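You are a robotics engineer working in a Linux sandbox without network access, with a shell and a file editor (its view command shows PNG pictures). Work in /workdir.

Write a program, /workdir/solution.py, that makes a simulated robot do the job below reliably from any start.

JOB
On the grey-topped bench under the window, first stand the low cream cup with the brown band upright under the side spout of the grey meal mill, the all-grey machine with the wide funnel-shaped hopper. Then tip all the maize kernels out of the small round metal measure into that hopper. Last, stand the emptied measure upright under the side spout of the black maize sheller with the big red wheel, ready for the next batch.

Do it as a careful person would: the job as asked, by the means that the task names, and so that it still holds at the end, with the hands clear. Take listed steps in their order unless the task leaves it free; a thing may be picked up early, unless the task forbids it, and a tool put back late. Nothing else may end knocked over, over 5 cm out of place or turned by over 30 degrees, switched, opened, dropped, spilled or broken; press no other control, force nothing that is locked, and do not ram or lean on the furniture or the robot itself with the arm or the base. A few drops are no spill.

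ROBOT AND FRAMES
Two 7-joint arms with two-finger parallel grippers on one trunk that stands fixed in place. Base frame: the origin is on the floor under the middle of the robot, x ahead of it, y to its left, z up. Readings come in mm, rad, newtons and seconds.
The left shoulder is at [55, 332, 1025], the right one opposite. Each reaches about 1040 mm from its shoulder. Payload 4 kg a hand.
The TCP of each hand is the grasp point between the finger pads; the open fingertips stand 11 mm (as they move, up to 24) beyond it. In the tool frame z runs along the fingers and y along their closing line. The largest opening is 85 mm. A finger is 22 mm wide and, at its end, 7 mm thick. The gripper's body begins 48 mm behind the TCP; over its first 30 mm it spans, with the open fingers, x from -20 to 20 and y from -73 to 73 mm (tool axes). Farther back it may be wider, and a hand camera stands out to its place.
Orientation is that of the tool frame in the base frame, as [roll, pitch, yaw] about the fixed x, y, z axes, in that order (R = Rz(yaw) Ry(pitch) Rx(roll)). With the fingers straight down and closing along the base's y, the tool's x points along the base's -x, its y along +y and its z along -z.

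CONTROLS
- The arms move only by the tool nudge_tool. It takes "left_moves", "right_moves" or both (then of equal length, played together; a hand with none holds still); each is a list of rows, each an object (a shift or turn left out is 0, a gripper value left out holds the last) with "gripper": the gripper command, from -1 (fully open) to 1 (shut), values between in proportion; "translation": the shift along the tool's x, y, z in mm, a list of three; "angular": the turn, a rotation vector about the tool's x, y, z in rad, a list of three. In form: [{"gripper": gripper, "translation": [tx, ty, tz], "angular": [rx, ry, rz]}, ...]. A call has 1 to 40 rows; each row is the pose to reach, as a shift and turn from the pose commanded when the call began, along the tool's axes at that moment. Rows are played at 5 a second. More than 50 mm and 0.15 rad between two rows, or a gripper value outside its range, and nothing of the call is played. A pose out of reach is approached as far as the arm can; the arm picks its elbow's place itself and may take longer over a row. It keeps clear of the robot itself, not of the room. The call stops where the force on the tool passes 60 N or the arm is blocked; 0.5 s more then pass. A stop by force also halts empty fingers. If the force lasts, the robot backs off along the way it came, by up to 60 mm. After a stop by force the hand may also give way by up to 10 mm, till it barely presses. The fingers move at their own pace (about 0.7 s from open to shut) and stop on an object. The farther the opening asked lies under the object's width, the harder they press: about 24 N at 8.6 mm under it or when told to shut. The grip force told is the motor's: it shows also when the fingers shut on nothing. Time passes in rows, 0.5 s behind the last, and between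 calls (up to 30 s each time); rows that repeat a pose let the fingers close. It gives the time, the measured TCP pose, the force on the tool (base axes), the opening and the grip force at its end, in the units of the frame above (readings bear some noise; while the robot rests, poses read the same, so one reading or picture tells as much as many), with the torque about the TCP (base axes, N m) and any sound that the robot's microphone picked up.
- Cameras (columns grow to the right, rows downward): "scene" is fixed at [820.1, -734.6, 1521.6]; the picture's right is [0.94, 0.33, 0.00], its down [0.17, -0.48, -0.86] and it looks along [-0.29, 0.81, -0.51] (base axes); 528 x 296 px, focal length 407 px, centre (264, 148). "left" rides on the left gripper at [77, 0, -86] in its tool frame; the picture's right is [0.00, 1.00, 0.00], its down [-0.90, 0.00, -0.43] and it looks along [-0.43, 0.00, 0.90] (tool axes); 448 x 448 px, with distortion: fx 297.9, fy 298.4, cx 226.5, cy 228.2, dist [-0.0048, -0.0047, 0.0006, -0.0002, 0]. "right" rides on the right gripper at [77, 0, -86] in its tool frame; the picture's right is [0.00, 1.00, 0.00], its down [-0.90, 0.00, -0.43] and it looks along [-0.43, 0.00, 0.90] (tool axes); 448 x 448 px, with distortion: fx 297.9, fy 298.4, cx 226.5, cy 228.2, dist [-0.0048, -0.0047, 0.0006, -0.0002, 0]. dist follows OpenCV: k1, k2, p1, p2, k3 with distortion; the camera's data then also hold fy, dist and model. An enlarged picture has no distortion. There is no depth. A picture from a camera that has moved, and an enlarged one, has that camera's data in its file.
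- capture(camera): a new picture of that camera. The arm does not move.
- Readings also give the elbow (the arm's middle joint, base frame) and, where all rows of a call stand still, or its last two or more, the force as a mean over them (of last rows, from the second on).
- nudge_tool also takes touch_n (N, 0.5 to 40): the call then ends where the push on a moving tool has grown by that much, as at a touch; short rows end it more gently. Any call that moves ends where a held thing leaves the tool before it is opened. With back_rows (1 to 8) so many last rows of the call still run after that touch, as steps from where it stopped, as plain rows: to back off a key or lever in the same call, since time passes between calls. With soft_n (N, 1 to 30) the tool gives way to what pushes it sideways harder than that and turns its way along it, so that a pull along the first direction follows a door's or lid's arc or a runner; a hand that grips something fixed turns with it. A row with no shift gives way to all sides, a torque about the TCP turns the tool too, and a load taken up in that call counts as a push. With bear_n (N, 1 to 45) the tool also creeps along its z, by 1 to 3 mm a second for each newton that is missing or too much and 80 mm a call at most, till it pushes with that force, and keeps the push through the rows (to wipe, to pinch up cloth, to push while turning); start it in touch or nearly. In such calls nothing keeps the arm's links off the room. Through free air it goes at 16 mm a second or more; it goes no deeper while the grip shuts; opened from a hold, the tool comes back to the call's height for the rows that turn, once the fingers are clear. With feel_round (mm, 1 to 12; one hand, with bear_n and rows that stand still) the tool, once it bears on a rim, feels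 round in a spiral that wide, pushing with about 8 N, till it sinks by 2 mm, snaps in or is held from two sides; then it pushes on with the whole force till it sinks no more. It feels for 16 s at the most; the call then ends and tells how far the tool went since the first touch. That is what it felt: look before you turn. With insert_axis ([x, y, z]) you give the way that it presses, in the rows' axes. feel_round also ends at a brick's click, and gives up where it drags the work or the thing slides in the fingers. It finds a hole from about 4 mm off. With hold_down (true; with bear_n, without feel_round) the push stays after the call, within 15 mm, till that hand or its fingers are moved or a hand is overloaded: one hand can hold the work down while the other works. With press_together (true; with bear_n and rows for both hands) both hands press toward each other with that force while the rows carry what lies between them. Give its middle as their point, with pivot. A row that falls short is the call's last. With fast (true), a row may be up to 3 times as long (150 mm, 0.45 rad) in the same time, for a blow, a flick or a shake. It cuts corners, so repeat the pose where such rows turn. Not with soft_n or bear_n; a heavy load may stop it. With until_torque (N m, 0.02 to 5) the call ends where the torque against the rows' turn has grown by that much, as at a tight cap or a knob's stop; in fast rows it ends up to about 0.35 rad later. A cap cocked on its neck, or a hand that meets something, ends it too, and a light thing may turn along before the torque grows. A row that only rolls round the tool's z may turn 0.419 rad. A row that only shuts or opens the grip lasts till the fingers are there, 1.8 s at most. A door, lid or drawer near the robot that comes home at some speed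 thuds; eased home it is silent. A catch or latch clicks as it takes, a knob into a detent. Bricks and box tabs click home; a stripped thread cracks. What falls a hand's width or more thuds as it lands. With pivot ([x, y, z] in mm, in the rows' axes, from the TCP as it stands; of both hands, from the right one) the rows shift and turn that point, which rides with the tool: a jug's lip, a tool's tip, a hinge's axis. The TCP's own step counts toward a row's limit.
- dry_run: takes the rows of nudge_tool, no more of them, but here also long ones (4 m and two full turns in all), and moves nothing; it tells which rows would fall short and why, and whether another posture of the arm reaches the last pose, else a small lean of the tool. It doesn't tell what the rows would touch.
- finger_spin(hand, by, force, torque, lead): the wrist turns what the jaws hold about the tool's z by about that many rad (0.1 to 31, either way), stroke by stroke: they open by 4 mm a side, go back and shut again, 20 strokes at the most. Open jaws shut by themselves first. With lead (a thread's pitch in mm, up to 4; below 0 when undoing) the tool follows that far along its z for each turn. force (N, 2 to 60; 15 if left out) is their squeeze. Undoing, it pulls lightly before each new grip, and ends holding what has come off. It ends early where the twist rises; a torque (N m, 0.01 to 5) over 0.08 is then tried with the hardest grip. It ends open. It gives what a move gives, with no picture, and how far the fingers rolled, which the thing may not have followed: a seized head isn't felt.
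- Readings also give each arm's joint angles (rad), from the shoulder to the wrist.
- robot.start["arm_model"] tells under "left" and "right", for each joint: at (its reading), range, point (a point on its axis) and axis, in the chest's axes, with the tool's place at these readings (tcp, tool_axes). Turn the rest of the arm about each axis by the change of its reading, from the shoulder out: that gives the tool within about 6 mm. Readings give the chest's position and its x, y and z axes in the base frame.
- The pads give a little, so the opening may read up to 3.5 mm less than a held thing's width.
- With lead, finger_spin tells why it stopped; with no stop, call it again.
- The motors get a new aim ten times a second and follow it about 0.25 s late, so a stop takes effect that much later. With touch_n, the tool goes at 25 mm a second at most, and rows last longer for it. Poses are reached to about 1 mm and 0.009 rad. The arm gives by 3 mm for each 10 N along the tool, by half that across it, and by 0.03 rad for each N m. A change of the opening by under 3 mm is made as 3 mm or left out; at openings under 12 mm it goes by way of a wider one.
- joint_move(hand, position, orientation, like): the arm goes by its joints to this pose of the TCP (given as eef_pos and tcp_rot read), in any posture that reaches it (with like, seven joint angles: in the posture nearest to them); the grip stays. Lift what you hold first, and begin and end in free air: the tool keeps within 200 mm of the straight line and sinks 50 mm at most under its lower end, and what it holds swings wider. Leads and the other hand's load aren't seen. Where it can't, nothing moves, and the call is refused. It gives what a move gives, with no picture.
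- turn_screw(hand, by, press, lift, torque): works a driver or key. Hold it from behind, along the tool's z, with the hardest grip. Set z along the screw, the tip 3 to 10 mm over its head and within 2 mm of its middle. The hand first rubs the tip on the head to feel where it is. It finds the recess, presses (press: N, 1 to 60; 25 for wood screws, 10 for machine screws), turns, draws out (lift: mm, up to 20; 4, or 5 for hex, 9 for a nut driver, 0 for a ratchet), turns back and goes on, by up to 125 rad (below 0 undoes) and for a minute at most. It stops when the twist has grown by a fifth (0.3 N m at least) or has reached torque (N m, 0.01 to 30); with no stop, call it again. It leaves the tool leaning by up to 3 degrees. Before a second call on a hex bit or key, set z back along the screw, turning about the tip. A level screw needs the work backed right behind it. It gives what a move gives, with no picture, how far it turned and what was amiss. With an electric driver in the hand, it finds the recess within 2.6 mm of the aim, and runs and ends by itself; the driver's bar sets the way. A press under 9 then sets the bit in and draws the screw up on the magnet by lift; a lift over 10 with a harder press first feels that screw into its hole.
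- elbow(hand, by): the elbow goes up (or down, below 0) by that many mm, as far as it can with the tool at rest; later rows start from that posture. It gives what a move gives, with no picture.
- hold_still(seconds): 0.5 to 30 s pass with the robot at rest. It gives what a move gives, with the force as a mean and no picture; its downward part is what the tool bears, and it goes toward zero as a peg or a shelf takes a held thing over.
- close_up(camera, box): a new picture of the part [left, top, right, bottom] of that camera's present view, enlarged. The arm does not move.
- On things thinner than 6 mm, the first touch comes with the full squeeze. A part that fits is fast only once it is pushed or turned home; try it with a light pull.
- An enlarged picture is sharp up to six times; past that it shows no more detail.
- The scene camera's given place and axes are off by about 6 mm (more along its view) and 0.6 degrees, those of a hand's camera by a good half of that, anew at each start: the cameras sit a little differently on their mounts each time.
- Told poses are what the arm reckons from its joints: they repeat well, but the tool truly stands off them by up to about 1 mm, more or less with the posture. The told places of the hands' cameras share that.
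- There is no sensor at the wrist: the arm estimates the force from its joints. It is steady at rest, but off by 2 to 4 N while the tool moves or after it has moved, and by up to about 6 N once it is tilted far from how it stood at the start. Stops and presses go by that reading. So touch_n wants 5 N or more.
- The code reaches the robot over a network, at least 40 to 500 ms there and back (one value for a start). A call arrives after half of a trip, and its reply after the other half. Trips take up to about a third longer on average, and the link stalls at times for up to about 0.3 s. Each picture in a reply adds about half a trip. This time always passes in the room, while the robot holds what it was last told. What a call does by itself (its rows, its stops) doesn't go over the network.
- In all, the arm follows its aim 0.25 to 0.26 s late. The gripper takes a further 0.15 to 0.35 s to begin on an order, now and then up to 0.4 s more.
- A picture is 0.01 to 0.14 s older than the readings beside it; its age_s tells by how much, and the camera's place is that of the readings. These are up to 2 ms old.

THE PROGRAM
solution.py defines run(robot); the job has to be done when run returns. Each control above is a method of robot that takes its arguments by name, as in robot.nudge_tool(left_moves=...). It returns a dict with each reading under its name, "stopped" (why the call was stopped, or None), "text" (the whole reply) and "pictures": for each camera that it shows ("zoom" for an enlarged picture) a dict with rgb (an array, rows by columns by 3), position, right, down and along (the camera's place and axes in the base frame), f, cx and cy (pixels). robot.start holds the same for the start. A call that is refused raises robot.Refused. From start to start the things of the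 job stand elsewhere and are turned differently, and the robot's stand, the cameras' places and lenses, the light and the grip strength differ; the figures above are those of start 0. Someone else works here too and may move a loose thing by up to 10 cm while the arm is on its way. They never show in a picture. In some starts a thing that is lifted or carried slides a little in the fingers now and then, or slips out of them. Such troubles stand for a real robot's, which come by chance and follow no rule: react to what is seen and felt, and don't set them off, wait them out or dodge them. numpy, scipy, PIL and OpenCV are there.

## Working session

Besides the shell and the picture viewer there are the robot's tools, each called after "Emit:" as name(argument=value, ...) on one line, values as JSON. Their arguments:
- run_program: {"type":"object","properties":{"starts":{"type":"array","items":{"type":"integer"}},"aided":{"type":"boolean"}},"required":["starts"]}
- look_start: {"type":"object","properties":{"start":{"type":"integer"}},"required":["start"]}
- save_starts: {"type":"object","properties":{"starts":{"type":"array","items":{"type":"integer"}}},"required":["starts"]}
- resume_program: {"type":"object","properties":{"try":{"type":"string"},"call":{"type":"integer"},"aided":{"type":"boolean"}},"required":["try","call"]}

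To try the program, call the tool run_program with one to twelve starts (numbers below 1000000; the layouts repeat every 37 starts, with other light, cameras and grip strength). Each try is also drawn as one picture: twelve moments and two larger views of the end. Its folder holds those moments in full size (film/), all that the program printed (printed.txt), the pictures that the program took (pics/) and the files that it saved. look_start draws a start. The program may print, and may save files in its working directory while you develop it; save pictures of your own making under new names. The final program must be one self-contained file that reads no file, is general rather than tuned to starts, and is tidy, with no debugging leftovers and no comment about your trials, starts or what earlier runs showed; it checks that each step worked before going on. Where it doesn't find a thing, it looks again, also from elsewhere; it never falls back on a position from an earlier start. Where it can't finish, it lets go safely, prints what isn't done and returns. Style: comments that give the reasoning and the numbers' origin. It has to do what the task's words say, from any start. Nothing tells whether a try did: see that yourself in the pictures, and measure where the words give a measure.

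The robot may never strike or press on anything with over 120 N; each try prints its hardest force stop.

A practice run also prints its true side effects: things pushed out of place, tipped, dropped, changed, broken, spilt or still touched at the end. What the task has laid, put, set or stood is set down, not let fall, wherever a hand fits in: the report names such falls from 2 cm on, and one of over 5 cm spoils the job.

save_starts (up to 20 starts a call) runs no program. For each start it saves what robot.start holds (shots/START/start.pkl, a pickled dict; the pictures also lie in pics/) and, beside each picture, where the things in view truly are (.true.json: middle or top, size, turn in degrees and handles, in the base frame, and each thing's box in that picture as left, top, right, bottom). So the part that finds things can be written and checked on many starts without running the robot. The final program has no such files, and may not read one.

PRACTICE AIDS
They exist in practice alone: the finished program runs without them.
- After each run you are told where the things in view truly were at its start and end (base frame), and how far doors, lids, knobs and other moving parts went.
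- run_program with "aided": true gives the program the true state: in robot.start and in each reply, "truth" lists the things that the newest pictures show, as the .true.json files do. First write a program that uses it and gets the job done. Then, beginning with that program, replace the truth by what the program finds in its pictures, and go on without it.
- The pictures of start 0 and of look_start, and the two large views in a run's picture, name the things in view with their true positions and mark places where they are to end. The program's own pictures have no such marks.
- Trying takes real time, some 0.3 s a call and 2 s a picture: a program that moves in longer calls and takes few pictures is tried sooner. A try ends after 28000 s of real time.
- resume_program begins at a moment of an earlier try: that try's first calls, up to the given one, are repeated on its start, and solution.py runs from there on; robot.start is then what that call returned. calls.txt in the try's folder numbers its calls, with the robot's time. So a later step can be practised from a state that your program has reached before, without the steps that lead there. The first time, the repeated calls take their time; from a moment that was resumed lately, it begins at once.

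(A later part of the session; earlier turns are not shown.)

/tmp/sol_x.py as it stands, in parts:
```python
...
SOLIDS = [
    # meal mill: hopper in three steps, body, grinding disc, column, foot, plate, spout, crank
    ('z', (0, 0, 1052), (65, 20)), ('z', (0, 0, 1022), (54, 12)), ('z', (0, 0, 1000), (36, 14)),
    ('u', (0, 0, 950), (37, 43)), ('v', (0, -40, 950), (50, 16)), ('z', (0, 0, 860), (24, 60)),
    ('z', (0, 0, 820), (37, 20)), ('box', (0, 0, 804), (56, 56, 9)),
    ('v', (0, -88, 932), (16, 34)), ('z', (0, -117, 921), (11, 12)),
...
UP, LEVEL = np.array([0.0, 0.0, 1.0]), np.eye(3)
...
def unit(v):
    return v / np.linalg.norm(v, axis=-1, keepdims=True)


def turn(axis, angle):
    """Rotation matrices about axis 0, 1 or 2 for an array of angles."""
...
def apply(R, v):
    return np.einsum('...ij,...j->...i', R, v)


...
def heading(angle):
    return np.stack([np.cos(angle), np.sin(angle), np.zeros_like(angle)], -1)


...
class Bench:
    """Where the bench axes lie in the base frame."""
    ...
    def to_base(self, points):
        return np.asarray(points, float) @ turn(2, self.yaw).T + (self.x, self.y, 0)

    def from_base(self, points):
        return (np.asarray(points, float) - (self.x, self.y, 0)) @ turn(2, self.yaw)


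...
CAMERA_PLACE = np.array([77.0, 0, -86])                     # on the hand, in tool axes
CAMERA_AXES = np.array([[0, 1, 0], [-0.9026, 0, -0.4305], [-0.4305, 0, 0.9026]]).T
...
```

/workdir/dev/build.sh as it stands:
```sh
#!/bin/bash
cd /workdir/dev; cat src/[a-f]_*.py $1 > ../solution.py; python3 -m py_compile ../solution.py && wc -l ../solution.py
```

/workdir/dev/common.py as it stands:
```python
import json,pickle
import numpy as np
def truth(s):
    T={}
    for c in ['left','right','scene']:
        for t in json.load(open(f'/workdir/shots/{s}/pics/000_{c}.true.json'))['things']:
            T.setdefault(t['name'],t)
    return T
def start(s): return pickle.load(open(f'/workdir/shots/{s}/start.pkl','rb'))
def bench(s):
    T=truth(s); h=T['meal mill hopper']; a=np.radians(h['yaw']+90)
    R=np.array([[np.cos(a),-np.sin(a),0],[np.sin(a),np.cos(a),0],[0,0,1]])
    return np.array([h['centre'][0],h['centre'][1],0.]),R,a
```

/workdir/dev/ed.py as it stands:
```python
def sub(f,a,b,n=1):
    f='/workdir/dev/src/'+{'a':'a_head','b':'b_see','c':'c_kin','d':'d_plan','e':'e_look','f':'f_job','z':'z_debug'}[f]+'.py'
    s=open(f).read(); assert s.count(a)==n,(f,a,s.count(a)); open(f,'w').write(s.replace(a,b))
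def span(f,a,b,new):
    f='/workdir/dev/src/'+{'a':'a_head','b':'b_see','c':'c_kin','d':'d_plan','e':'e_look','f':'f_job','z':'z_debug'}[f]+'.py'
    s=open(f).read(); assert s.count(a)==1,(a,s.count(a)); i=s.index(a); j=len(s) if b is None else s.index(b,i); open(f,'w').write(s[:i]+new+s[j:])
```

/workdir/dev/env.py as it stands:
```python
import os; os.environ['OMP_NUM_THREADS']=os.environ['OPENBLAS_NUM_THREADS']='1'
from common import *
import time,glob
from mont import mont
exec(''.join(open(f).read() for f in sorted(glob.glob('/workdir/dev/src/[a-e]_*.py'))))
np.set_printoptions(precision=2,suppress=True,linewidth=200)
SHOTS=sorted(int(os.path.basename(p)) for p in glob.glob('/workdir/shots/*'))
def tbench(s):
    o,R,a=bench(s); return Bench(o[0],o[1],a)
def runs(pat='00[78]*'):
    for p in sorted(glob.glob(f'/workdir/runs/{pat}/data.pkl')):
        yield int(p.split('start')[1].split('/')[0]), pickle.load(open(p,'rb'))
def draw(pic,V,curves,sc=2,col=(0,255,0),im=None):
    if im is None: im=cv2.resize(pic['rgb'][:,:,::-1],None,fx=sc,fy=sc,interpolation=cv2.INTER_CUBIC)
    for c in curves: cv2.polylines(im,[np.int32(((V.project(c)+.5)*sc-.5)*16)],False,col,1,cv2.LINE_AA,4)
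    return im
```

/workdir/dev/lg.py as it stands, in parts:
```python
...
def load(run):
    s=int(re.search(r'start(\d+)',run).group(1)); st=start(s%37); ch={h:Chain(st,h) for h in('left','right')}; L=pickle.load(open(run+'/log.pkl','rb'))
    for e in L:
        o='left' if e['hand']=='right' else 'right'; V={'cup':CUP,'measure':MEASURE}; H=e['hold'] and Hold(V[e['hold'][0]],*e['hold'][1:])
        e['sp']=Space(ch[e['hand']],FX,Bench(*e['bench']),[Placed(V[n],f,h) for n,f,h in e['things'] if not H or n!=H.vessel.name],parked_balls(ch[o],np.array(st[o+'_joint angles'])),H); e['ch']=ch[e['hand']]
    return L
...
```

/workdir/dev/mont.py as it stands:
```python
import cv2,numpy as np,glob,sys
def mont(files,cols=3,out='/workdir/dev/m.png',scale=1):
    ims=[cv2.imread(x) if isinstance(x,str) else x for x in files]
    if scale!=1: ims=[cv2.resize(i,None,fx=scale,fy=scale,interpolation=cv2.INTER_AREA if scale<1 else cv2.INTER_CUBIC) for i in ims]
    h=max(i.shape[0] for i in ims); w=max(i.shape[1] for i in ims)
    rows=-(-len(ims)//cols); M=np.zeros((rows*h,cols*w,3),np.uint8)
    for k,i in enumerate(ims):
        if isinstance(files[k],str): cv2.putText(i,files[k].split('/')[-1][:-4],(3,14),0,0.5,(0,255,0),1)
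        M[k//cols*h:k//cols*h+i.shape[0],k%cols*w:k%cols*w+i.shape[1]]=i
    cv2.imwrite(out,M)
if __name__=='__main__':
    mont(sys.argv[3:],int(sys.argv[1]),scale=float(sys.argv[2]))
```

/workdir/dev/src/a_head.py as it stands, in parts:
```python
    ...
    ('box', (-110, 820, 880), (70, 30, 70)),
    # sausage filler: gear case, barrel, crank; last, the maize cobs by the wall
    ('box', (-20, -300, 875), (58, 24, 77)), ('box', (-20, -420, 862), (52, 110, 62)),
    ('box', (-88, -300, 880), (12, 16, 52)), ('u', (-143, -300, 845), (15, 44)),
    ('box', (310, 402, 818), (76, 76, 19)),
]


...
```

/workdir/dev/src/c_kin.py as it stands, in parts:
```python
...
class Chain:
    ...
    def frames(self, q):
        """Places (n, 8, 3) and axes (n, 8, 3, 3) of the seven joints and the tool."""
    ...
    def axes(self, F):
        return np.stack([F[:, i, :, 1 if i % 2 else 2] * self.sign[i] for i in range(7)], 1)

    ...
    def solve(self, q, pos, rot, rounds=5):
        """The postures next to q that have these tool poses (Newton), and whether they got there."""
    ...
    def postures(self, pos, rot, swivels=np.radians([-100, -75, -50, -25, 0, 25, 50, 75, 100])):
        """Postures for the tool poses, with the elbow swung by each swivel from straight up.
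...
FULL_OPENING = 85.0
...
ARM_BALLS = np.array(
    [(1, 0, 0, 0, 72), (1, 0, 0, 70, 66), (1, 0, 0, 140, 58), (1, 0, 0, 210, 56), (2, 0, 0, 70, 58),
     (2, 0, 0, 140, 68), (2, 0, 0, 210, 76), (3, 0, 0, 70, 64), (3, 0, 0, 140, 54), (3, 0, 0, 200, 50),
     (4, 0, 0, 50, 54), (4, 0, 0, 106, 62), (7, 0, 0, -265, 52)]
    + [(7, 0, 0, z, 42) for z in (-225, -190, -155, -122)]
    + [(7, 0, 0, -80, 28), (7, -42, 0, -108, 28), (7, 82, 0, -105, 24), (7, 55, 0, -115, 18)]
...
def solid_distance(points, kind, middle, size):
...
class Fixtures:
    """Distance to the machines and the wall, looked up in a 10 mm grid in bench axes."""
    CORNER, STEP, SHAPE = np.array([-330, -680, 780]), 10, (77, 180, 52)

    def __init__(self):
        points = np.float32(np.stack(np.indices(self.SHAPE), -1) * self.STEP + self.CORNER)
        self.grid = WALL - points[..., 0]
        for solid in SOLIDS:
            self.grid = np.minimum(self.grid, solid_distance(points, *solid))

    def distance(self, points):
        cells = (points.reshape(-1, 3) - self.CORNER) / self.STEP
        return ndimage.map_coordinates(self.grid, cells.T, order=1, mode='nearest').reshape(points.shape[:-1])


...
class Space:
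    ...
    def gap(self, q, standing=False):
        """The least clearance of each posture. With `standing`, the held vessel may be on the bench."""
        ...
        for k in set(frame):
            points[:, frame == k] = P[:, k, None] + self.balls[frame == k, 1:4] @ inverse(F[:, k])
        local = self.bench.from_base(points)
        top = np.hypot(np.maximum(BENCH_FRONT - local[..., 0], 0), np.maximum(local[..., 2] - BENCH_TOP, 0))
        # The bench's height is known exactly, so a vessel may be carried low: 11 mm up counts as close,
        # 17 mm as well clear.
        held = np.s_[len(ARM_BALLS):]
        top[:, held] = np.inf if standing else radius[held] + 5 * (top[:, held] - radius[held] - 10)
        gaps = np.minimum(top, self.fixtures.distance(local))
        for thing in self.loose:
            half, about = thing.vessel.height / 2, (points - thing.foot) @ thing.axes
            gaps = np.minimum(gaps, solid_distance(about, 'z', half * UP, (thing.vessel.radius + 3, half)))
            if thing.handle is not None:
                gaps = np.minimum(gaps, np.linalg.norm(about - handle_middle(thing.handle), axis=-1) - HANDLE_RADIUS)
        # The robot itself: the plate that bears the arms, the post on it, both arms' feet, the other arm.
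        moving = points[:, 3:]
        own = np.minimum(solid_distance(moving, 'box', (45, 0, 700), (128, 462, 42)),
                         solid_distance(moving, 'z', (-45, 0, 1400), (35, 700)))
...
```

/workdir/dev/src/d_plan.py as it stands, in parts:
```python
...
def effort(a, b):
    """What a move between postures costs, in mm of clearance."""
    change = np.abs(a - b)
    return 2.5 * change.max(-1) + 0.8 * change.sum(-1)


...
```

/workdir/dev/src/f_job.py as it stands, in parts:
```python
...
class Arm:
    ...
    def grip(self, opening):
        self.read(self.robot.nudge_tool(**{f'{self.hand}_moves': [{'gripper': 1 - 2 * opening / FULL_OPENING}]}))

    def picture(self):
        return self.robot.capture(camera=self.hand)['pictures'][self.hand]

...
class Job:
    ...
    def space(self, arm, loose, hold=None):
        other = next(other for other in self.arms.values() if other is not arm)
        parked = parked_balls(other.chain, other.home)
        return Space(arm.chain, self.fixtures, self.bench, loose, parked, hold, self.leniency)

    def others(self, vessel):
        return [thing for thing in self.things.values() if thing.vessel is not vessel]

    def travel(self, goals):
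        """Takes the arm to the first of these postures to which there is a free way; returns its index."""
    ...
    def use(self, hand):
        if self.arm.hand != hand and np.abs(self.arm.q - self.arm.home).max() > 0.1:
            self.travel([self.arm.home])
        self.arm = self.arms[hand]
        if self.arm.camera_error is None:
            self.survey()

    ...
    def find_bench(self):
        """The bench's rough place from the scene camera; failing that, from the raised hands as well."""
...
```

View /workdir/dev/m.png

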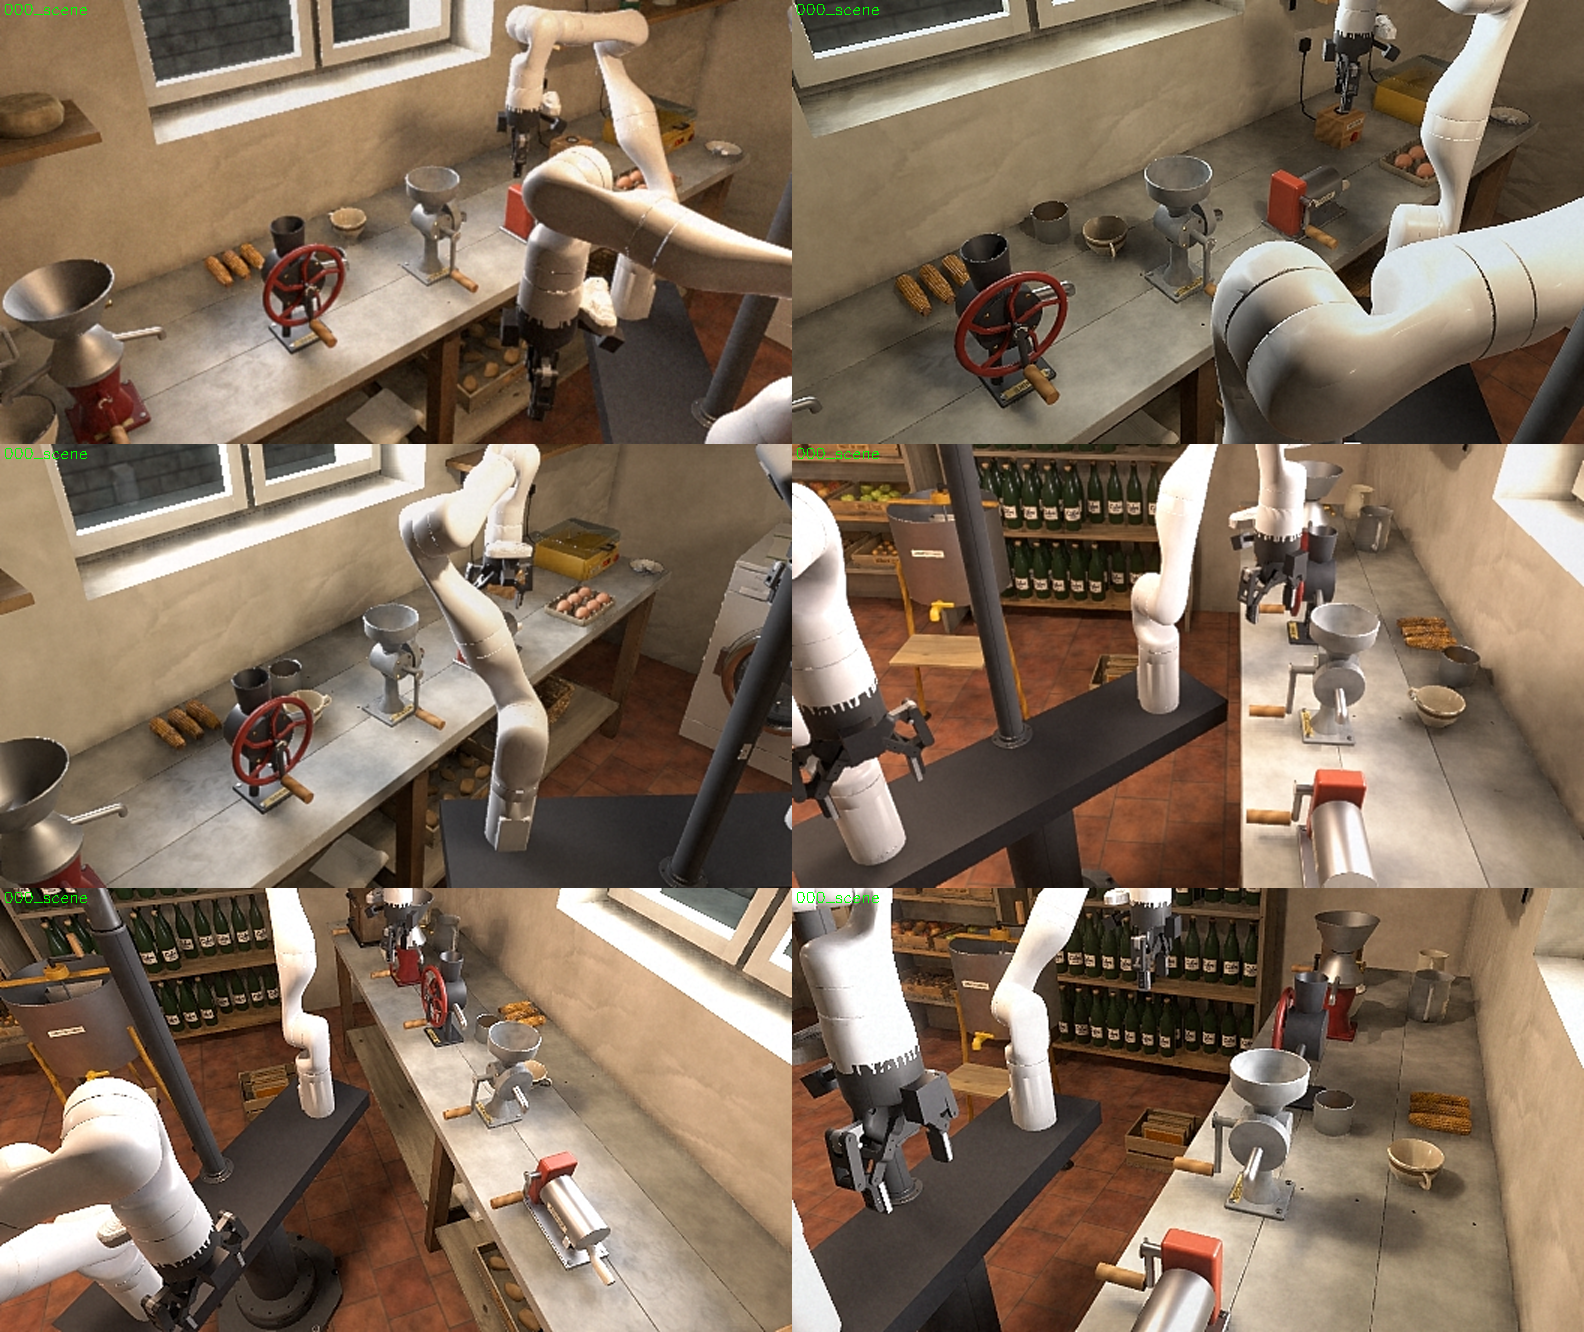

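```bash
cd /workdir/dev; cat > src/x_room.py <<'E'

def run(robot):
    import pickle
    job=Job(robot); job.find_bench(); job.use('left'); out=[]
    for hand,sg in (('left',1),('right',-1)):
        job.use(hand); arm=job.arm
        for eye,dirs in (((330,330*sg,1450),((0,10),(50*sg,0),(100*sg,-10),(150*sg,-15),(20*sg,55))),((480,120*sg,1300),((35*sg,5),(75*sg,-5)))):
            for az,el in dirs:
                az,el=np.radians([az,el]); along=heading(az)*np.cos(el)+UP*np.sin(el)
                qs=[]
                for roll in (0,np.pi/2,-np.pi/2,np.pi):
                    right=unit(np.cross(along,UP)); axes=np.stack([right,np.cross(along,right),along],-1)@turn(2,roll)
                    rot=axes@CAMERA_AXES.T
                    q,_=arm.chain.postures((np.array(eye)-rot@CAMERA_PLACE)[None],rot[None])
                    if len(q):
                        q=q[job.space(arm,job.others(None)).gap(q)>25]; qs+=[(effort(arm.q,x)+(6 if roll else 0),x) for x in q]
                qs.sort(key=lambda p:p[0])
                try: job.travel([x for _,x in qs[:3]])
                except Setback as e: print('skip',hand,az,e); continue
                arm.grip(FULL_OPENING); out.append(arm.picture())
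    pickle.dump((out,(job.bench.x,job.bench.y,job.bench.yaw)),open('room.pkl','wb'))
E
cp -r src src_bak4
python3 - <<'E'
from ed import *
sub('c',"CORNER, STEP, SHAPE = np.array([-330, -680, 780]), 10, (77, 180, 52)","CORNER, STEP, SHAPE = np.array([-330, -680, 780]), 10, (77, 180, 72)")
sub('a',"    ('box', (310, 402, 818), (76, 76, 19)),\n","    ('box', (310, 402, 818), (76, 76, 19)),\n    ('box', (300, 1000, 1400), (150, 450, 250)), ('box', (300, -1000, 1400), (150, 450, 250)),\n")
E
./build.sh src/x_room.py
```

```text
1701 ../solution.py
```

Emit:
run_program(starts=[8], aided=true)

```text
start 8: the program crashed; ended at 131 s after 76 calls; force stops 0; side effects: none; picture: runs/026_start8/film.png
truly, at the start (base frame, mm): cider cup middle [794.0, 240.0, 829.0], turned 144.0 degrees; meal mill cup spot top [700.0, -118.0, 800.0], turned -90.0 degrees; maize measure middle [955.0, 186.0, 835.0], turned 69.0 degrees; meal mill hopper middle [700.0, 0.0, 1029.0], turned -90.0 degrees; sheller cup spot top [700.0, 250.0, 800.0], turned -90.0 degrees; sheller crank middle [638.0, 390.0, 945.0], turned to -0.0 degrees (shut 0.0, open 360.0); sausage filler crank middle [578.0, -300.0, 862.0], turned to 0.0 degrees (shut 0.0, open 360.0)
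truly, at the end (base frame, mm): cider cup middle [794.0, 240.0, 829.0], turned 144.0 degrees; meal mill cup spot top [700.0, -118.0, 800.0], turned -90.0 degrees; maize measure middle [955.0, 186.0, 835.0], turned 69.0 degrees; meal mill hopper middle [700.0, 0.0, 1029.0], turned -90.0 degrees; sausage filler crank middle [578.0, -300.0, 862.0], turned to 0.0 degrees (shut 0.0, open 360.0)
truly, parts that move: sheller crank turns from 0 (shut) to 360 (open) degrees: -0 at the start, -0 to -0 on the way, -0 at the end; sausage filler crank turns from 0 (shut) to 360 (open) degrees: 0 at the start, 0 to 0 on the way, 0 at the end; separator milk cock turns from 0 (shut) to 30 (open) degrees: -0 at the start, -0 to -0 on the way, -0 at the end; meal mill crank turns from 0 (shut) to 360 (open) degrees: 0 at the start, 0 to 0 on the way, 0 at the end
Traceback (most recent call last):
  File "solution.py", line 1686, in run
    job.use(hand); arm=job.arm
    ~~~~~~~^^^^^^
  File "solution.py", line 1223, in use
    self.travel([self.arm.home])
    ~~~~~~~~~~~^^^^^^^^^^^^^^^^^
  File "solution.py", line 1205, in travel
    self.follow(way, space)
    ~~~~~~~~~~~^^^^^^^^^^^^
  File "solution.py", line 1215, in follow
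    raise Replan
<run_path>.Replan
```

```bash
cd /workdir/dev; sed -i "s/job.use('left'); out/out/; s/(('left',1),('right',-1))/(('right',-1),)/" src/x_room.py; ./build.sh src/x_room.py; ls ../runs/026_start8/pics/*left.png; python3 mont.py 4 1 $(ls ../runs/026_start8/pics/*left.png | tail -n +4)
```

```text
1701 ../solution.py
../runs/026_start8/pics/000_left.png
../runs/026_start8/pics/010_left.png
../runs/026_start8/pics/017_left.png
../runs/026_start8/pics/025_left.png
../runs/026_start8/pics/037_left.png
../runs/026_start8/pics/043_left.png
../runs/026_start8/pics/053_left.png
../runs/026_start8/pics/082_left.png
../runs/026_start8/pics/089_left.png
../runs/026_start8/pics/095_left.png
```

Emit:
run_program(starts=[8], aided=true)

```text
start 8: the program ran to its end; ended at 107 s after 59 calls; force stops 0; side effects: none; picture: runs/027_start8/film.png
truly, at the start (base frame, mm): cider cup middle [794.0, 240.0, 829.0], turned 144.0 degrees; meal mill cup spot top [700.0, -118.0, 800.0], turned -90.0 degrees; maize measure middle [955.0, 186.0, 835.0], turned 69.0 degrees; meal mill hopper middle [700.0, 0.0, 1029.0], turned -90.0 degrees; sheller cup spot top [700.0, 250.0, 800.0], turned -90.0 degrees; sheller crank middle [638.0, 390.0, 945.0], turned to -0.0 degrees (shut 0.0, open 360.0); sausage filler crank middle [578.0, -300.0, 862.0], turned to 0.0 degrees (shut 0.0, open 360.0)
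truly, at the end (base frame, mm): cider cup middle [794.0, 240.0, 829.0], turned 144.0 degrees; meal mill cup spot top [700.0, -118.0, 800.0], turned -90.0 degrees; maize measure middle [955.0, 186.0, 835.0], turned 69.0 degrees; meal mill hopper middle [700.0, 0.0, 1029.0], turned -90.0 degrees; sheller cup spot top [700.0, 250.0, 800.0], turned -90.0 degrees; sheller crank middle [638.0, 390.0, 945.0], turned to -0.0 degrees (shut 0.0, open 360.0); sausage filler crank middle [578.0, -300.0, 862.0], turned to 0.0 degrees (shut 0.0, open 360.0)
truly, parts that move: sheller crank turns from 0 (shut) to 360 (open) degrees: -0 at the start, -0 to -0 on the way, -0 at the end; sausage filler crank turns from 0 (shut) to 360 (open) degrees: 0 at the start, 0 to 0 on the way, 0 at the end; meal mill crank turns from 0 (shut) to 360 (open) degrees: 0 at the start, 0 to 0 on the way, 0 at the end
```

View /workdir/dev/m.png

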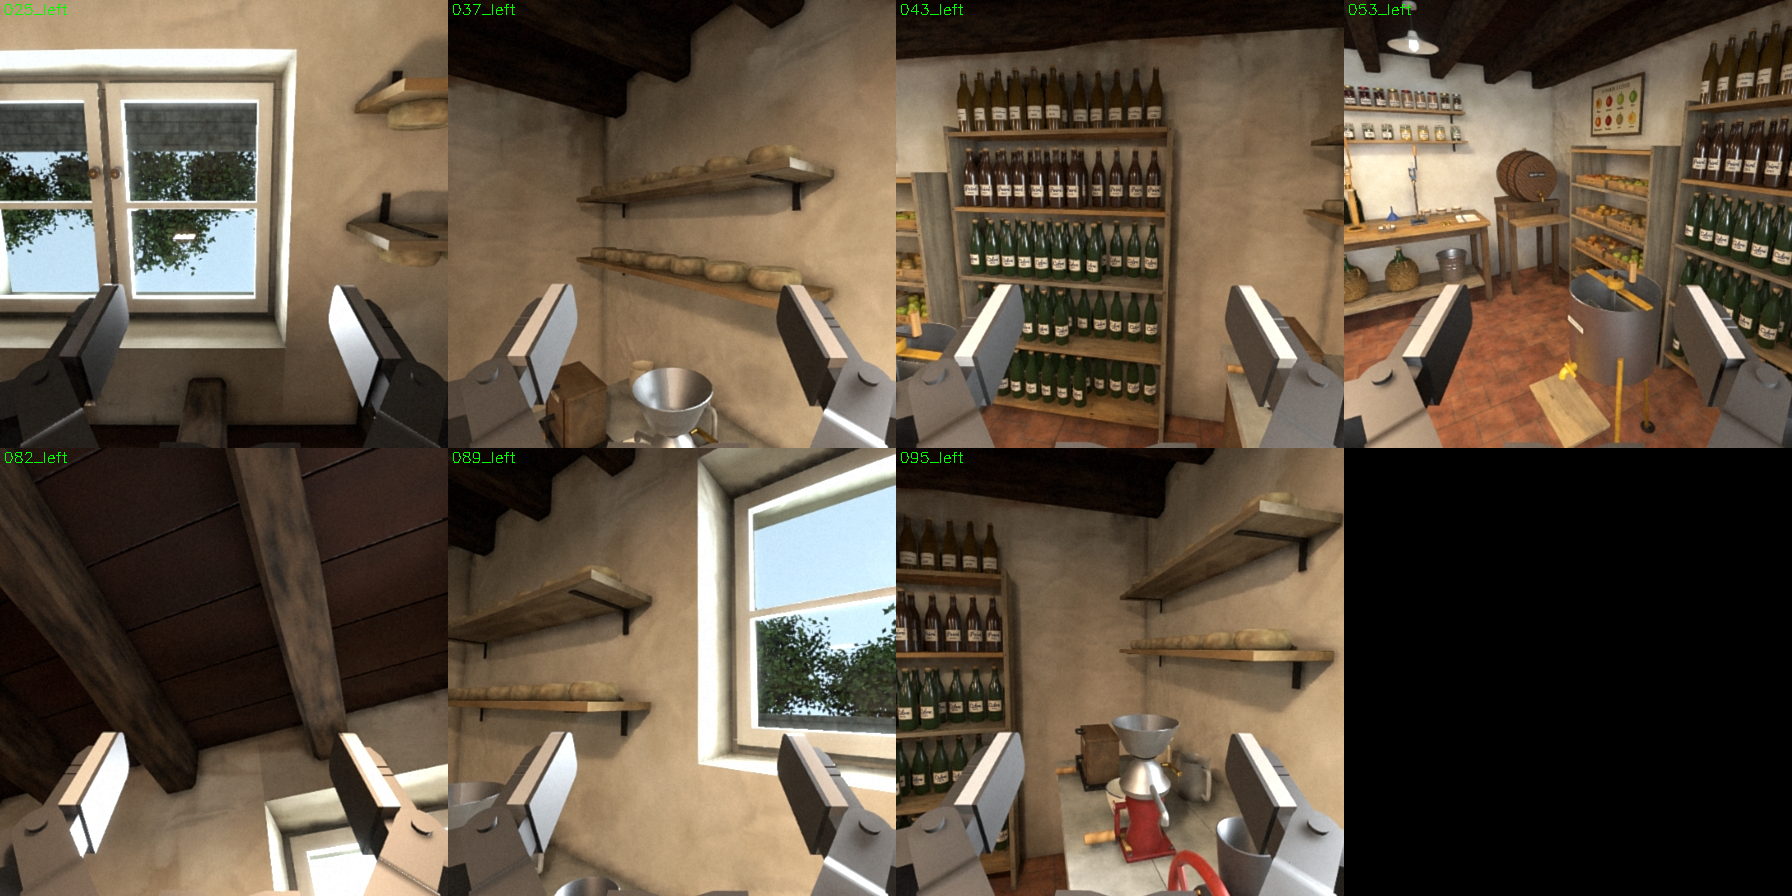

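```bash
cd /workdir/dev; python3 mont.py 4 1 $(ls ../runs/027_start8/pics/*right.png | tail -n +4)
```

```text
(no output)
```

View /workdir/dev/m.png

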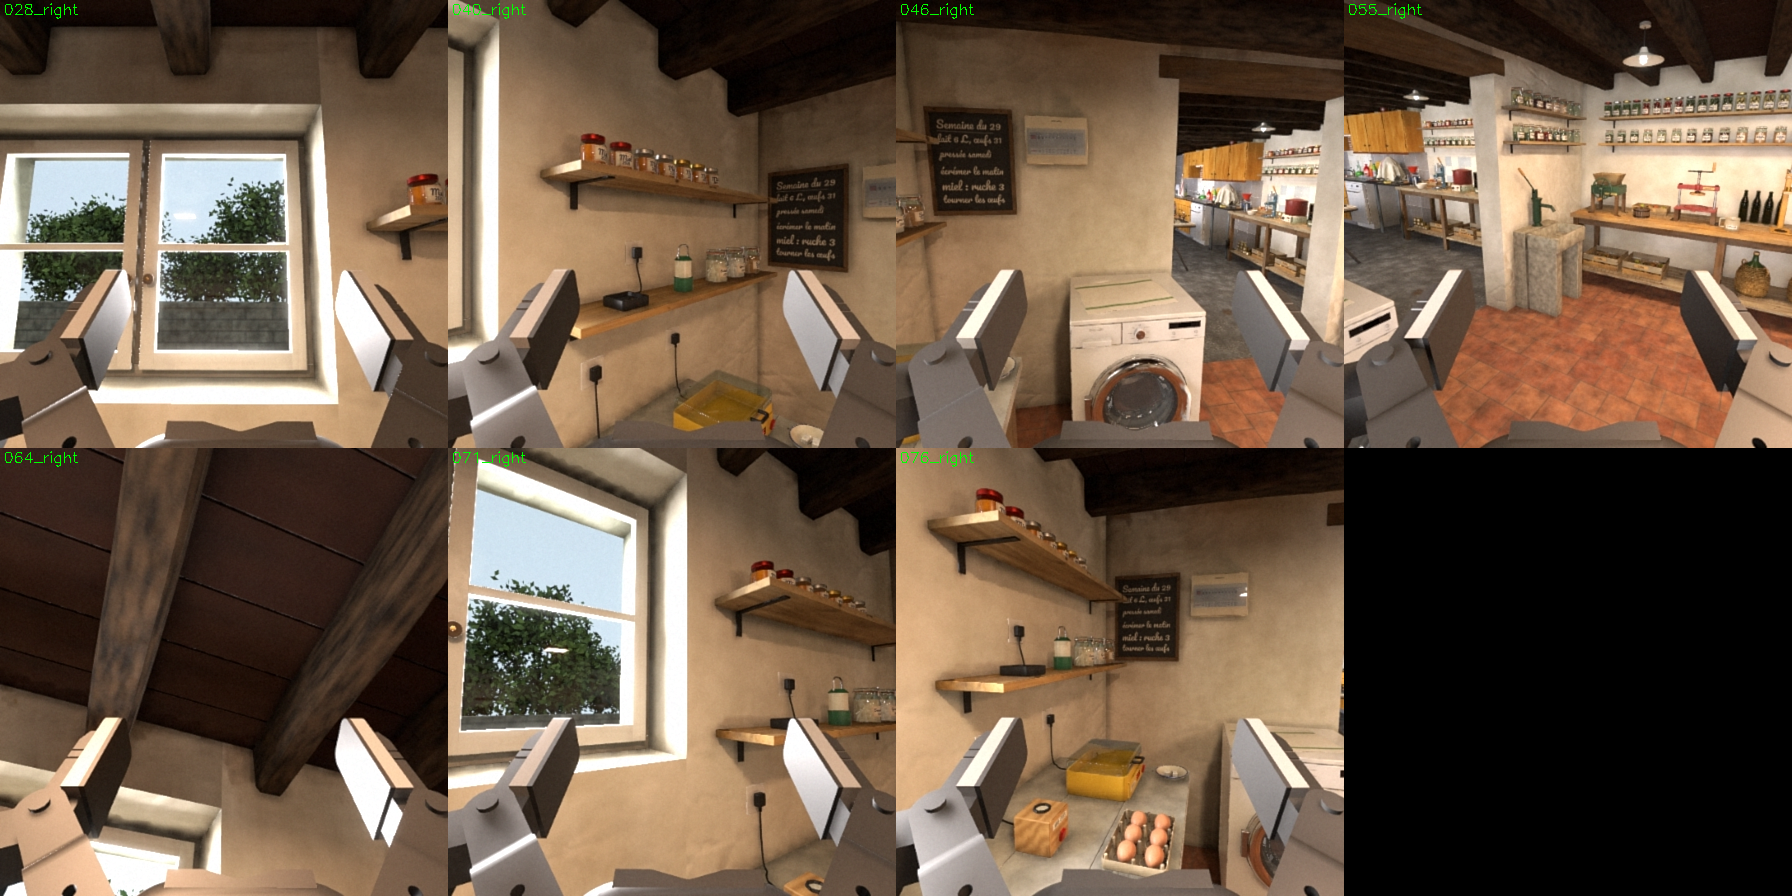

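```bash
cd /workdir/dev; cat > q26.py <<'E'
from env import *
B=tbench(8)
def ray(run,n,h,px):
    j=json.load(open(f'../runs/{run}_start8/pics/{n:03d}_{h}.json'))
    k=lambda *names:[j[x] for x in names if x in j][0]
    d=np.array(j['right'])*(px[0]-j['cx'])/j['f']+np.array(j['down'])*(px[1]-j['cy'])/j['f']+np.array(j['along'])
    return np.array(j['position']),unit(d)
L=lambda n,*px:ray('026',n,'left',px); R=lambda n,*px:ray('027',n,'right',px)
def tri(name,*rays):
    A=sum(np.eye(3)-np.outer(d,d) for o,d in rays); b=sum((np.eye(3)-np.outer(d,d))@o for o,d in rays); p=np.linalg.solve(A,b)
    print(name,np.round(B.from_base(p)),[round(float(np.linalg.norm(np.cross(p-o,d)))) for o,d in rays])
def plane(name,r,ax,val):
    o,d=r; o=B.from_base(o); print(name,np.round(o+d*(val-o[ax])/d[ax]))
tri('L low wall',L(37,385,290),L(89,202,257),L(95,437,207))
tri('L low front',L(89,140,259),L(95,357,207),L(25,388,108))
tri('L up wall',L(37,385,175),L(89,203,153),L(95,446,72))
tri('L up front',L(37,343,160),L(89,143,123),L(95,363,58))
tri('R up wall',R(40,94,173),R(71,268,155),R(76,32,76))
tri('R up front',R(40,133,160),R(71,322,137),R(76,104,68))
tri('R low front',R(40,128,335),R(71,327,292),R(76,107,240))
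plane('beam',R(28,190,72),0,420); plane('beam',R(28,378,76),0,420)
plane('egg tray',R(76,208,418),2,820);plane('egg tray',R(76,275,425),2,820);plane('box',R(76,143,408),2,800);plane('box top',R(76,143,372),2,880);plane('incub',R(76,232,352),2,800);plane('incub',R(76,172,343),2,800)
plane('washer',R(46,175,322),2,850);plane('washer',R(46,310,315),2,850)
plane('extractor foot',L(53,303,426),2,0);plane('stool',L(53,222,440),2,450);plane('stool',L(53,188,390),2,450)
for z in (850,950,1050): plane('extractor rim near',L(53,270,313),2,z)
plane('rack',L(43,265,430),2,0);plane('rack',L(43,100,415),2,0)
plane('churn',L(95,205,340),2,800);plane('jug',L(95,298,352),2,800)
E
python3 q26.py
```

```text
L low wall [ 419.  652. 1289.] [1, 2, 3]
L low front [ 200.  635. 1300.] [13, 15, 28]
L up wall [ 414.  648. 1581.] [2, 3, 2]
L up front [ 197.  642. 1585.] [0, 5, 5]
R up wall [ 418. -712. 1598.] [2, 3, 2]
R up front [ 223. -712. 1595.] [10, 10, 4]
R low front [ 204. -684. 1218.] [3, 2, 2]
beam [ 420. -221. 2057.]
beam [ 420. -776. 2043.]
egg tray [ -18. -715.  820.]
egg tray [-165. -732.  820.]
box [ 154. -731.  800.]
box top [ 163. -749.  880.]
incub [   10. -1053.   800.]
incub [  233. -1060.   800.]
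washer [ -358. -1499.   850.]
washer [ -941. -1468.   850.]
extractor foot [-1265.  1319.     0.]
stool [-1091.   725.   450.]
stool [-1361.   710.   450.]
extractor rim near [-1150.   968.   850.]
extractor rim near [-1020.   861.   950.]
extractor rim near [-889.  755. 1050.]
rack [-413. 1831.    0.]
rack [-1415.  1768.     0.]
churn [ -29. 1141.  800.]
jug [255. 977. 800.]
```

```bash
cd /workdir/dev; cat >> q26.py <<'E'
def S(s,*px):
    p=start(s)['pictures']['scene']; b=tbench(s)
    d=np.array(p['right'])*(px[0]-p['cx'])/p['f']+np.array(p['down'])*(px[1]-p['cy'])/p['f']+np.array(p['along'])
    return B.to_base(b.from_base(p['position'])),unit(d)@turn(2,b.yaw)
tri('extractor rim',L(53,272,290),S(28,102,44),S(36,48,58),S(0,135,38))
tri('extractor tap',L(53,224,370),S(28,98,110),S(0,130,99))
E
python3 q26.py | tail -2; cp src_bak4/[a-f]_*.py src/; python3 - <<'E'
from ed import *
sub('a',"""    # sausage filler: gear case, barrel, crank; last, the maize cobs by the wall
""","""    # sausage filler: gear case, barrel, crank; then the maize cobs by the wall
""")
sub('a',"""    ('box', (310, 402, 818), (76, 76, 19)),
]
""","""    ('box', (310, 402, 818), (76, 76, 19)),
    # all that stands on the bench's two ends, and the wall shelves over them with their cheeses and jars
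    ('box', (120, -1100, 880), (300, 430, 90)), ('box', (120, 1300, 930), (300, 420, 130)),
    ('box', (300, -1100, 1500), (120, 430, 390)), ('box', (300, 1200, 1500), (120, 580, 310)),
]
# The rest of the room that an arm could reach: the ceiling's beams and the honey extractor in the aisle.
CEILING, EXTRACTOR = 2020.0, ('z', (-1220, 1130, 550), (360, 550))
""")
sub('c',"np.array([-330, -680, 780]), 10, (77, 180, 52)","np.array([-330, -700, 780]), 10, (77, 182, 52)")
sub('c','''"""Distance to the machines and the wall, looked up in a 10 mm grid in bench axes."""''','''"""Distance to the SOLIDS and the wall, from a 10 mm grid in bench axes; beyond it, that at its edge."""''')
sub('c',"""        gaps = np.minimum(top, self.fixtures.distance(local))
""","""        gaps = np.min([top, self.fixtures.distance(local), CEILING - local[..., 2], solid_distance(local, *EXTRACTOR)], 0)
""")
E
./build.sh src/z_debug.py; cat > q27.py <<'E'
from lg import *
# how close did earlier real runs come to the newly modelled things?
NEW=SOLIDS[-4:]+[EXTRACTOR]
for run in sorted(glob.glob('../runs/02[045]_*'))+sorted(glob.glob('../runs/019_*')):
    try: L=load(run)
    except Exception as x: continue
    m=np.full(6,9999.); top=0
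    for e in L:
        P,F=e['ch'].frames(np.linspace(e['q0'],e['q1'],5)); fr=ARM_BALLS[:,0].astype(int)
        pts=Bench(*e['bench']).from_base(P[:,fr]+apply(F[:,fr],ARM_BALLS[:,1:4]))
        m=np.minimum(m,[(solid_distance(pts,*s)-ARM_BALLS[:,4]).min() for s in NEW]+[(CEILING-pts[...,2]-ARM_BALLS[:,4]).min()])
    if m.min()<130: print(run[-12:],np.round(m))
E
python3 q27.py
```

```text
extractor rim [-1216.  1004.   907.] [18, 8, 24, 39]
extractor tap [-1227.   816.   607.] [4, 13, 13]
1732 ../solution.py
020_start257 [172. 158. 175.  85. 391. 286.]
025_start371 [324. 324. 392.  68. 642. 301.]
025_start399 [336. 267. 298. -93. 452. 261.]
019_start237 [196. 587. 115. 434. 900. 309.]
019_start241 [198. 585.  98. 428. 901. 309.]
```

```bash
cd /workdir/dev; python3 - <<'E'
from ed import *
sub('a',"('z', (-1220, 1130, 550), (360, 550))","('z', (-1216, 1004, 520), (260, 520))")
E
./build.sh src/z_debug.py; cat sim.py; nproc; (time python3 sim.py > sim_all.txt) 2>&1 | grep real; cut -c1-200 sim_all.txt | head -60
```

```text
1732 ../solution.py
"""Offline stand-in: kinematics only, perception replaced by the truth. usage: sim.py [-v] [-m] [-s] starts"""
import os; os.environ['OMP_NUM_THREADS']=os.environ['OPENBLAS_NUM_THREADS']='1'
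from common import *
import sys,io,contextlib,re,time,traceback
from scipy.spatial.transform import Rotation
from multiprocessing import Pool
SRC=open('/workdir/solution.py').read()
class Fake:
    class Refused(Exception): pass
    def __init__(s,n,ns,mover,slip,seed):
        s.start=start(n%37); T=truth(n%37); s.ns=ns; s.rng=np.random.default_rng(seed); o,R,a=bench(n%37); s.B=ns['Bench'](o[0],o[1],a)
        s.ch={h:ns['Chain'](s.start,h) for h in('left','right')}; s.q={h:np.array(s.start[h+'_joint angles']) for h in s.ch}; s.w={h:85 for h in s.ch}; s.held=None; s.t=0
        c=T['cider cup']; a=np.radians(c['yaw']); s.foot={'cup':np.array(c['centre'][:2]+[800])-12*np.array([np.cos(a),np.sin(a),0]),'measure':np.array(T['maize measure']['centre'][:2]+[800.])}
        s.handle=a; s.full=True; s.mover=s.rng.choice(['cup','measure']) if mover else None; s.slip=slip; s.fx=ns['Fixtures'](); s.top={}
    def reply(s):
        r=dict(stopped=None,text='',pictures={},time=s.t)
        if s.held:
            h,n,off,up,hd=s.held; p,R=s.ch[h].pose(s.q[h]); s.foot[n]=p+R@off; s.top[n]=max(s.top.get(n,0),round(s.foot[n][2]-800))
            if n=='cup': s.handle=np.arctan2(*(R@hd)[1::-1])
            if n=='measure' and (R@up)[2]<-.4: s.full=False
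            if s.slip and s.rng.random()<.25 and 12<s.foot[n][2]-800<60 and s.fx.distance(s.B.from_base(s.foot[n]*(1,1,0)+(0,0,830)))>50:
                s.slip=False; s.held=None; s.w[h]=0; s.foot[n][2]=800; print('SLIP',n,s.B.from_base(s.foot[n]).round())
        for h in s.ch:
            p,R=s.ch[h].pose(s.q[h]); r.update({h+'_eef_pos':p,h+'_tcp_rot':Rotation.from_matrix(R).as_euler('xyz'),h+'_joint angles':s.q[h],h+'_grip_width':s.w[h]})
            if s.mover and np.linalg.norm(p-s.foot[s.mover])<200 and not s.held:
                n=s.mover; s.mover=None; o='cup' if n=='measure' else 'measure'
                for _ in range(99):
                    a=s.rng.uniform(0,6.3); f=s.foot[n]+s.rng.uniform(40,100)*np.array([np.cos(a),np.sin(a),0])
                    if np.linalg.norm(f-s.foot[o])>120 and s.fx.distance(s.B.from_base(f+(0,0,30)))>55 and (n=='measure' or s.fx.distance(s.B.from_base(f+s.ns['handle_middle'](np.array(s.handle))))>20): s.foot[n]=f; print('MOVED',n,s.B.from_base(f).round()); break
        return r
    def capture(s,camera):
        if camera=='scene': return dict(pictures={camera:s.start['pictures']['scene']})
        p,R=s.ch[camera].pose(s.q[camera]); A=R@s.ns['CAMERA_AXES']
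        return dict(pictures={camera:dict(s.start['pictures'][camera],position=p+R@s.ns['CAMERA_PLACE'],right=A[:,0],down=A[:,1],along=A[:,2])})
    def hold_still(s,seconds): s.t+=seconds; return s.reply()
    def joint_move(s,hand,position,orientation,like): s.t+=1+np.abs(s.q[hand]-like).max()*3; s.q[hand]=np.array(like); return s.reply()
    def nudge_tool(s,**k):
        h='left' if 'left_moves' in k else 'right'; rows=k[h+'_moves']; assert len(rows)<=40; row=rows[-1]; p,R=s.ch[h].pose(s.q[h]); s.t+=2; d=R@row.get('translation',[0,0,0]); stop=None
        if s.held and d[2]<-.1 and s.foot[s.held[1]][2]+d[2]<799: d*=(799-s.foot[s.held[1]][2])/d[2]; stop='touch'
        s.q[h]=s.ch[h].solve(s.q[h],p+d,R@Rotation.from_rotvec(row.get('angular',[0,0,0])).as_matrix())[0][0]
        if 'gripper' in row:
            was=s.w[h]; s.w[h]=(1-row['gripper'])*42.5
            if s.held and s.w[h]>9: assert s.foot[s.held[1]][2]<812; s.foot[s.held[1]][2]=800; s.held=None
            if row['gripper']>.95:
                n=min(s.foot,key=lambda n:np.linalg.norm(p-s.foot[n]))
                if s.held or (was>20 and np.linalg.norm((p-s.foot[n])[:2])<80 and p[2]<885):
                    s.w[h]=8; s.held=s.held or (h,n,R.T@(s.foot[n]-p),R[2],R.T@[np.cos(s.handle),np.sin(s.handle),0])
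        return dict(s.reply(),stopped=stop)
def one(a):
    n,opt=a; ns={'__name__':'__main__'}; exec(SRC,ns); f=Fake(n,ns,'-m' in opt,'-s' in opt,n)
    def find_vessel(view,v,places,*a,**k):
        foot=f.foot[v.name]; seen=view.at(view.clear,foot+ns['rim_of'](v)).mean()
        return (0.85*min(1,seen/.5),foot.copy()) if np.linalg.norm(places-foot,axis=-1).min()<5 and seen>.2 else (0,None)
    ns.update(find_dropped=lambda v,p,r:ns["Placed"](ns["MEASURE"],f.foot["measure"].copy()),find_vessel=find_vessel,rough_bench=lambda v:(f.B,3),fine_bench=lambda v,b:(f.B,np.zeros(6),.7),find_shift=lambda *a:(np.zeros(3),Rotation.identity(),.7),
      shows_kernels=lambda v,m,r:f.full if r>36 else not f.full,handle_signs=lambda v,foot:np.cos(ns['HANDLE_WAYS']-f.handle)*v.at(v.clear,(foot+ns['handle_middle'](np.array(f.handle)))[None])[0])
    b=io.StringIO(); t=time.time(); err=''
    with contextlib.redirect_stdout(b):
        try: ns['run'](f)
        except Exception as e: err='CRASH '+traceback.format_exc()[-700:]
    o=b.getvalue(); ok='job is done' in o and not f.full
    if '-v' in opt: return f'{n} {err}\n{o}'
    return f"{n} {'' if ok else 'FAIL'}{err} cpu{time.time()-t:.0f} T{f.t:.0f} z{list(f.top.values())} "+'; '.join(re.sub(r'^ *\d+ choose |lean |to \[0, (-118|250)\] |val |\d+s$|[a-z]{3}(?= (left|right))|eft|ight','',l).strip()[:60] for l in o.split('\n') if re.search('choose|Setback|MOVED|SLIP|Not done',l))
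if __name__=='__main__':
    opt=[a for a in sys.argv[1:] if a[0]=='-']; S=[int(a) for a in sys.argv[1:] if a[0]!='-'] or range(37)
    for l in Pool(2).imap(one,[(n,opt) for n in S]): print(l,flush=True)
2
real	7m57.925s
0  cpu42 T226 z[315, 367] l 57 43; meas l 20 to [170, 125] 52; meas l 48 60
1  cpu35 T225 z[280, 367] l 49 23; meas l 20 to [170, 125] 48; meas l 56 58
2  cpu17 T197 z[43, 367] l 63 41; meas l 56 67
3  cpu14 T171 z[43, 367] r 57 41; meas r 56 64
4  cpu14 T175 z[33, 367] r 57 45; meas r 56 64
5  cpu21 T205 z[267, 367] l 57 40; meas l 70 55
6  cpu25 T202 z[366, 367] r 57 37; meas r 56 60
7  cpu18 T208 z[32, 367] l 70 12; meas l 48 52
8  cpu17 T189 z[37, 367] l 70 21; meas l 56 61
9  cpu18 T199 z[43, 367] l 57 42; meas l 56 64
10  cpu35 T261 z[155, 367] r 63 33; meas r 56 57
11  cpu14 T177 z[20, 367] r 57 52; meas r 56 63
12  cpu26 T213 z[305, 367] l 57 32; meas l 56 57
13  cpu20 T205 z[340, 367] l 63 22; meas l 48 58
14  cpu11 T175 z[18, 367] r 57 53; meas r 56 63
15  cpu13 T185 z[21, 367] r 57 52; meas r 56 64
16  cpu33 T295 z[269, 367] r 63 38; meas l 20 to [170, 125] 40; meas l 56 59
17  cpu21 T196 z[40, 367] l 63 40; meas l 56 67
18  cpu12 T168 z[31, 367] r 57 47; meas r 56 62
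19  cpu14 T177 z[23, 367] r 57 51; meas r 56 63
20  cpu46 T252 z[279, 367] r 70 0; meas r 56 54
21  cpu16 T193 z[43, 367] l 57 43; meas l 48 44
22  cpu17 T208 z[142, 367] l 57 47; meas l 56 59
23  cpu24 T259 z[277, 367] r 70 -3; meas r 56 52
24  cpu33 T301 z[157, 367] l 36 to [170, 60] 49; r 57 43; meas l 70 29
25  cpu25 T214 z[223, 367] l 49 32; meas l 56 59
26  cpu18 T206 z[43, 367] l 63 36; meas l 56 55
27  cpu18 T172 z[43, 367] r 49 35; meas r 56 68
28  cpu21 T196 z[98, 367] l 49 36; meas l 56 58
29  cpu76 T318 z[367, 371] meas r 35 to [170, -5] 49; l 57 37; meas r 56 61
30  cpu12 T199 z[18, 367] l 49 35; meas l 56 58
31  cpu27 T194 z[81, 367] l 57 44; meas l 56 60
32  cpu35 T207 z[267, 367] l 57 41; meas l 56 60
33  cpu23 T189 z[168, 367] l 57 41; meas l 56 67
34  cpu23 T187 z[137, 367] l 57 25; meas l 56 61
35  cpu14 T201 z[39, 367] l 63 39; meas l 56 57
36  cpu21 T190 z[181, 367] l 57 42; meas l 48 62
```

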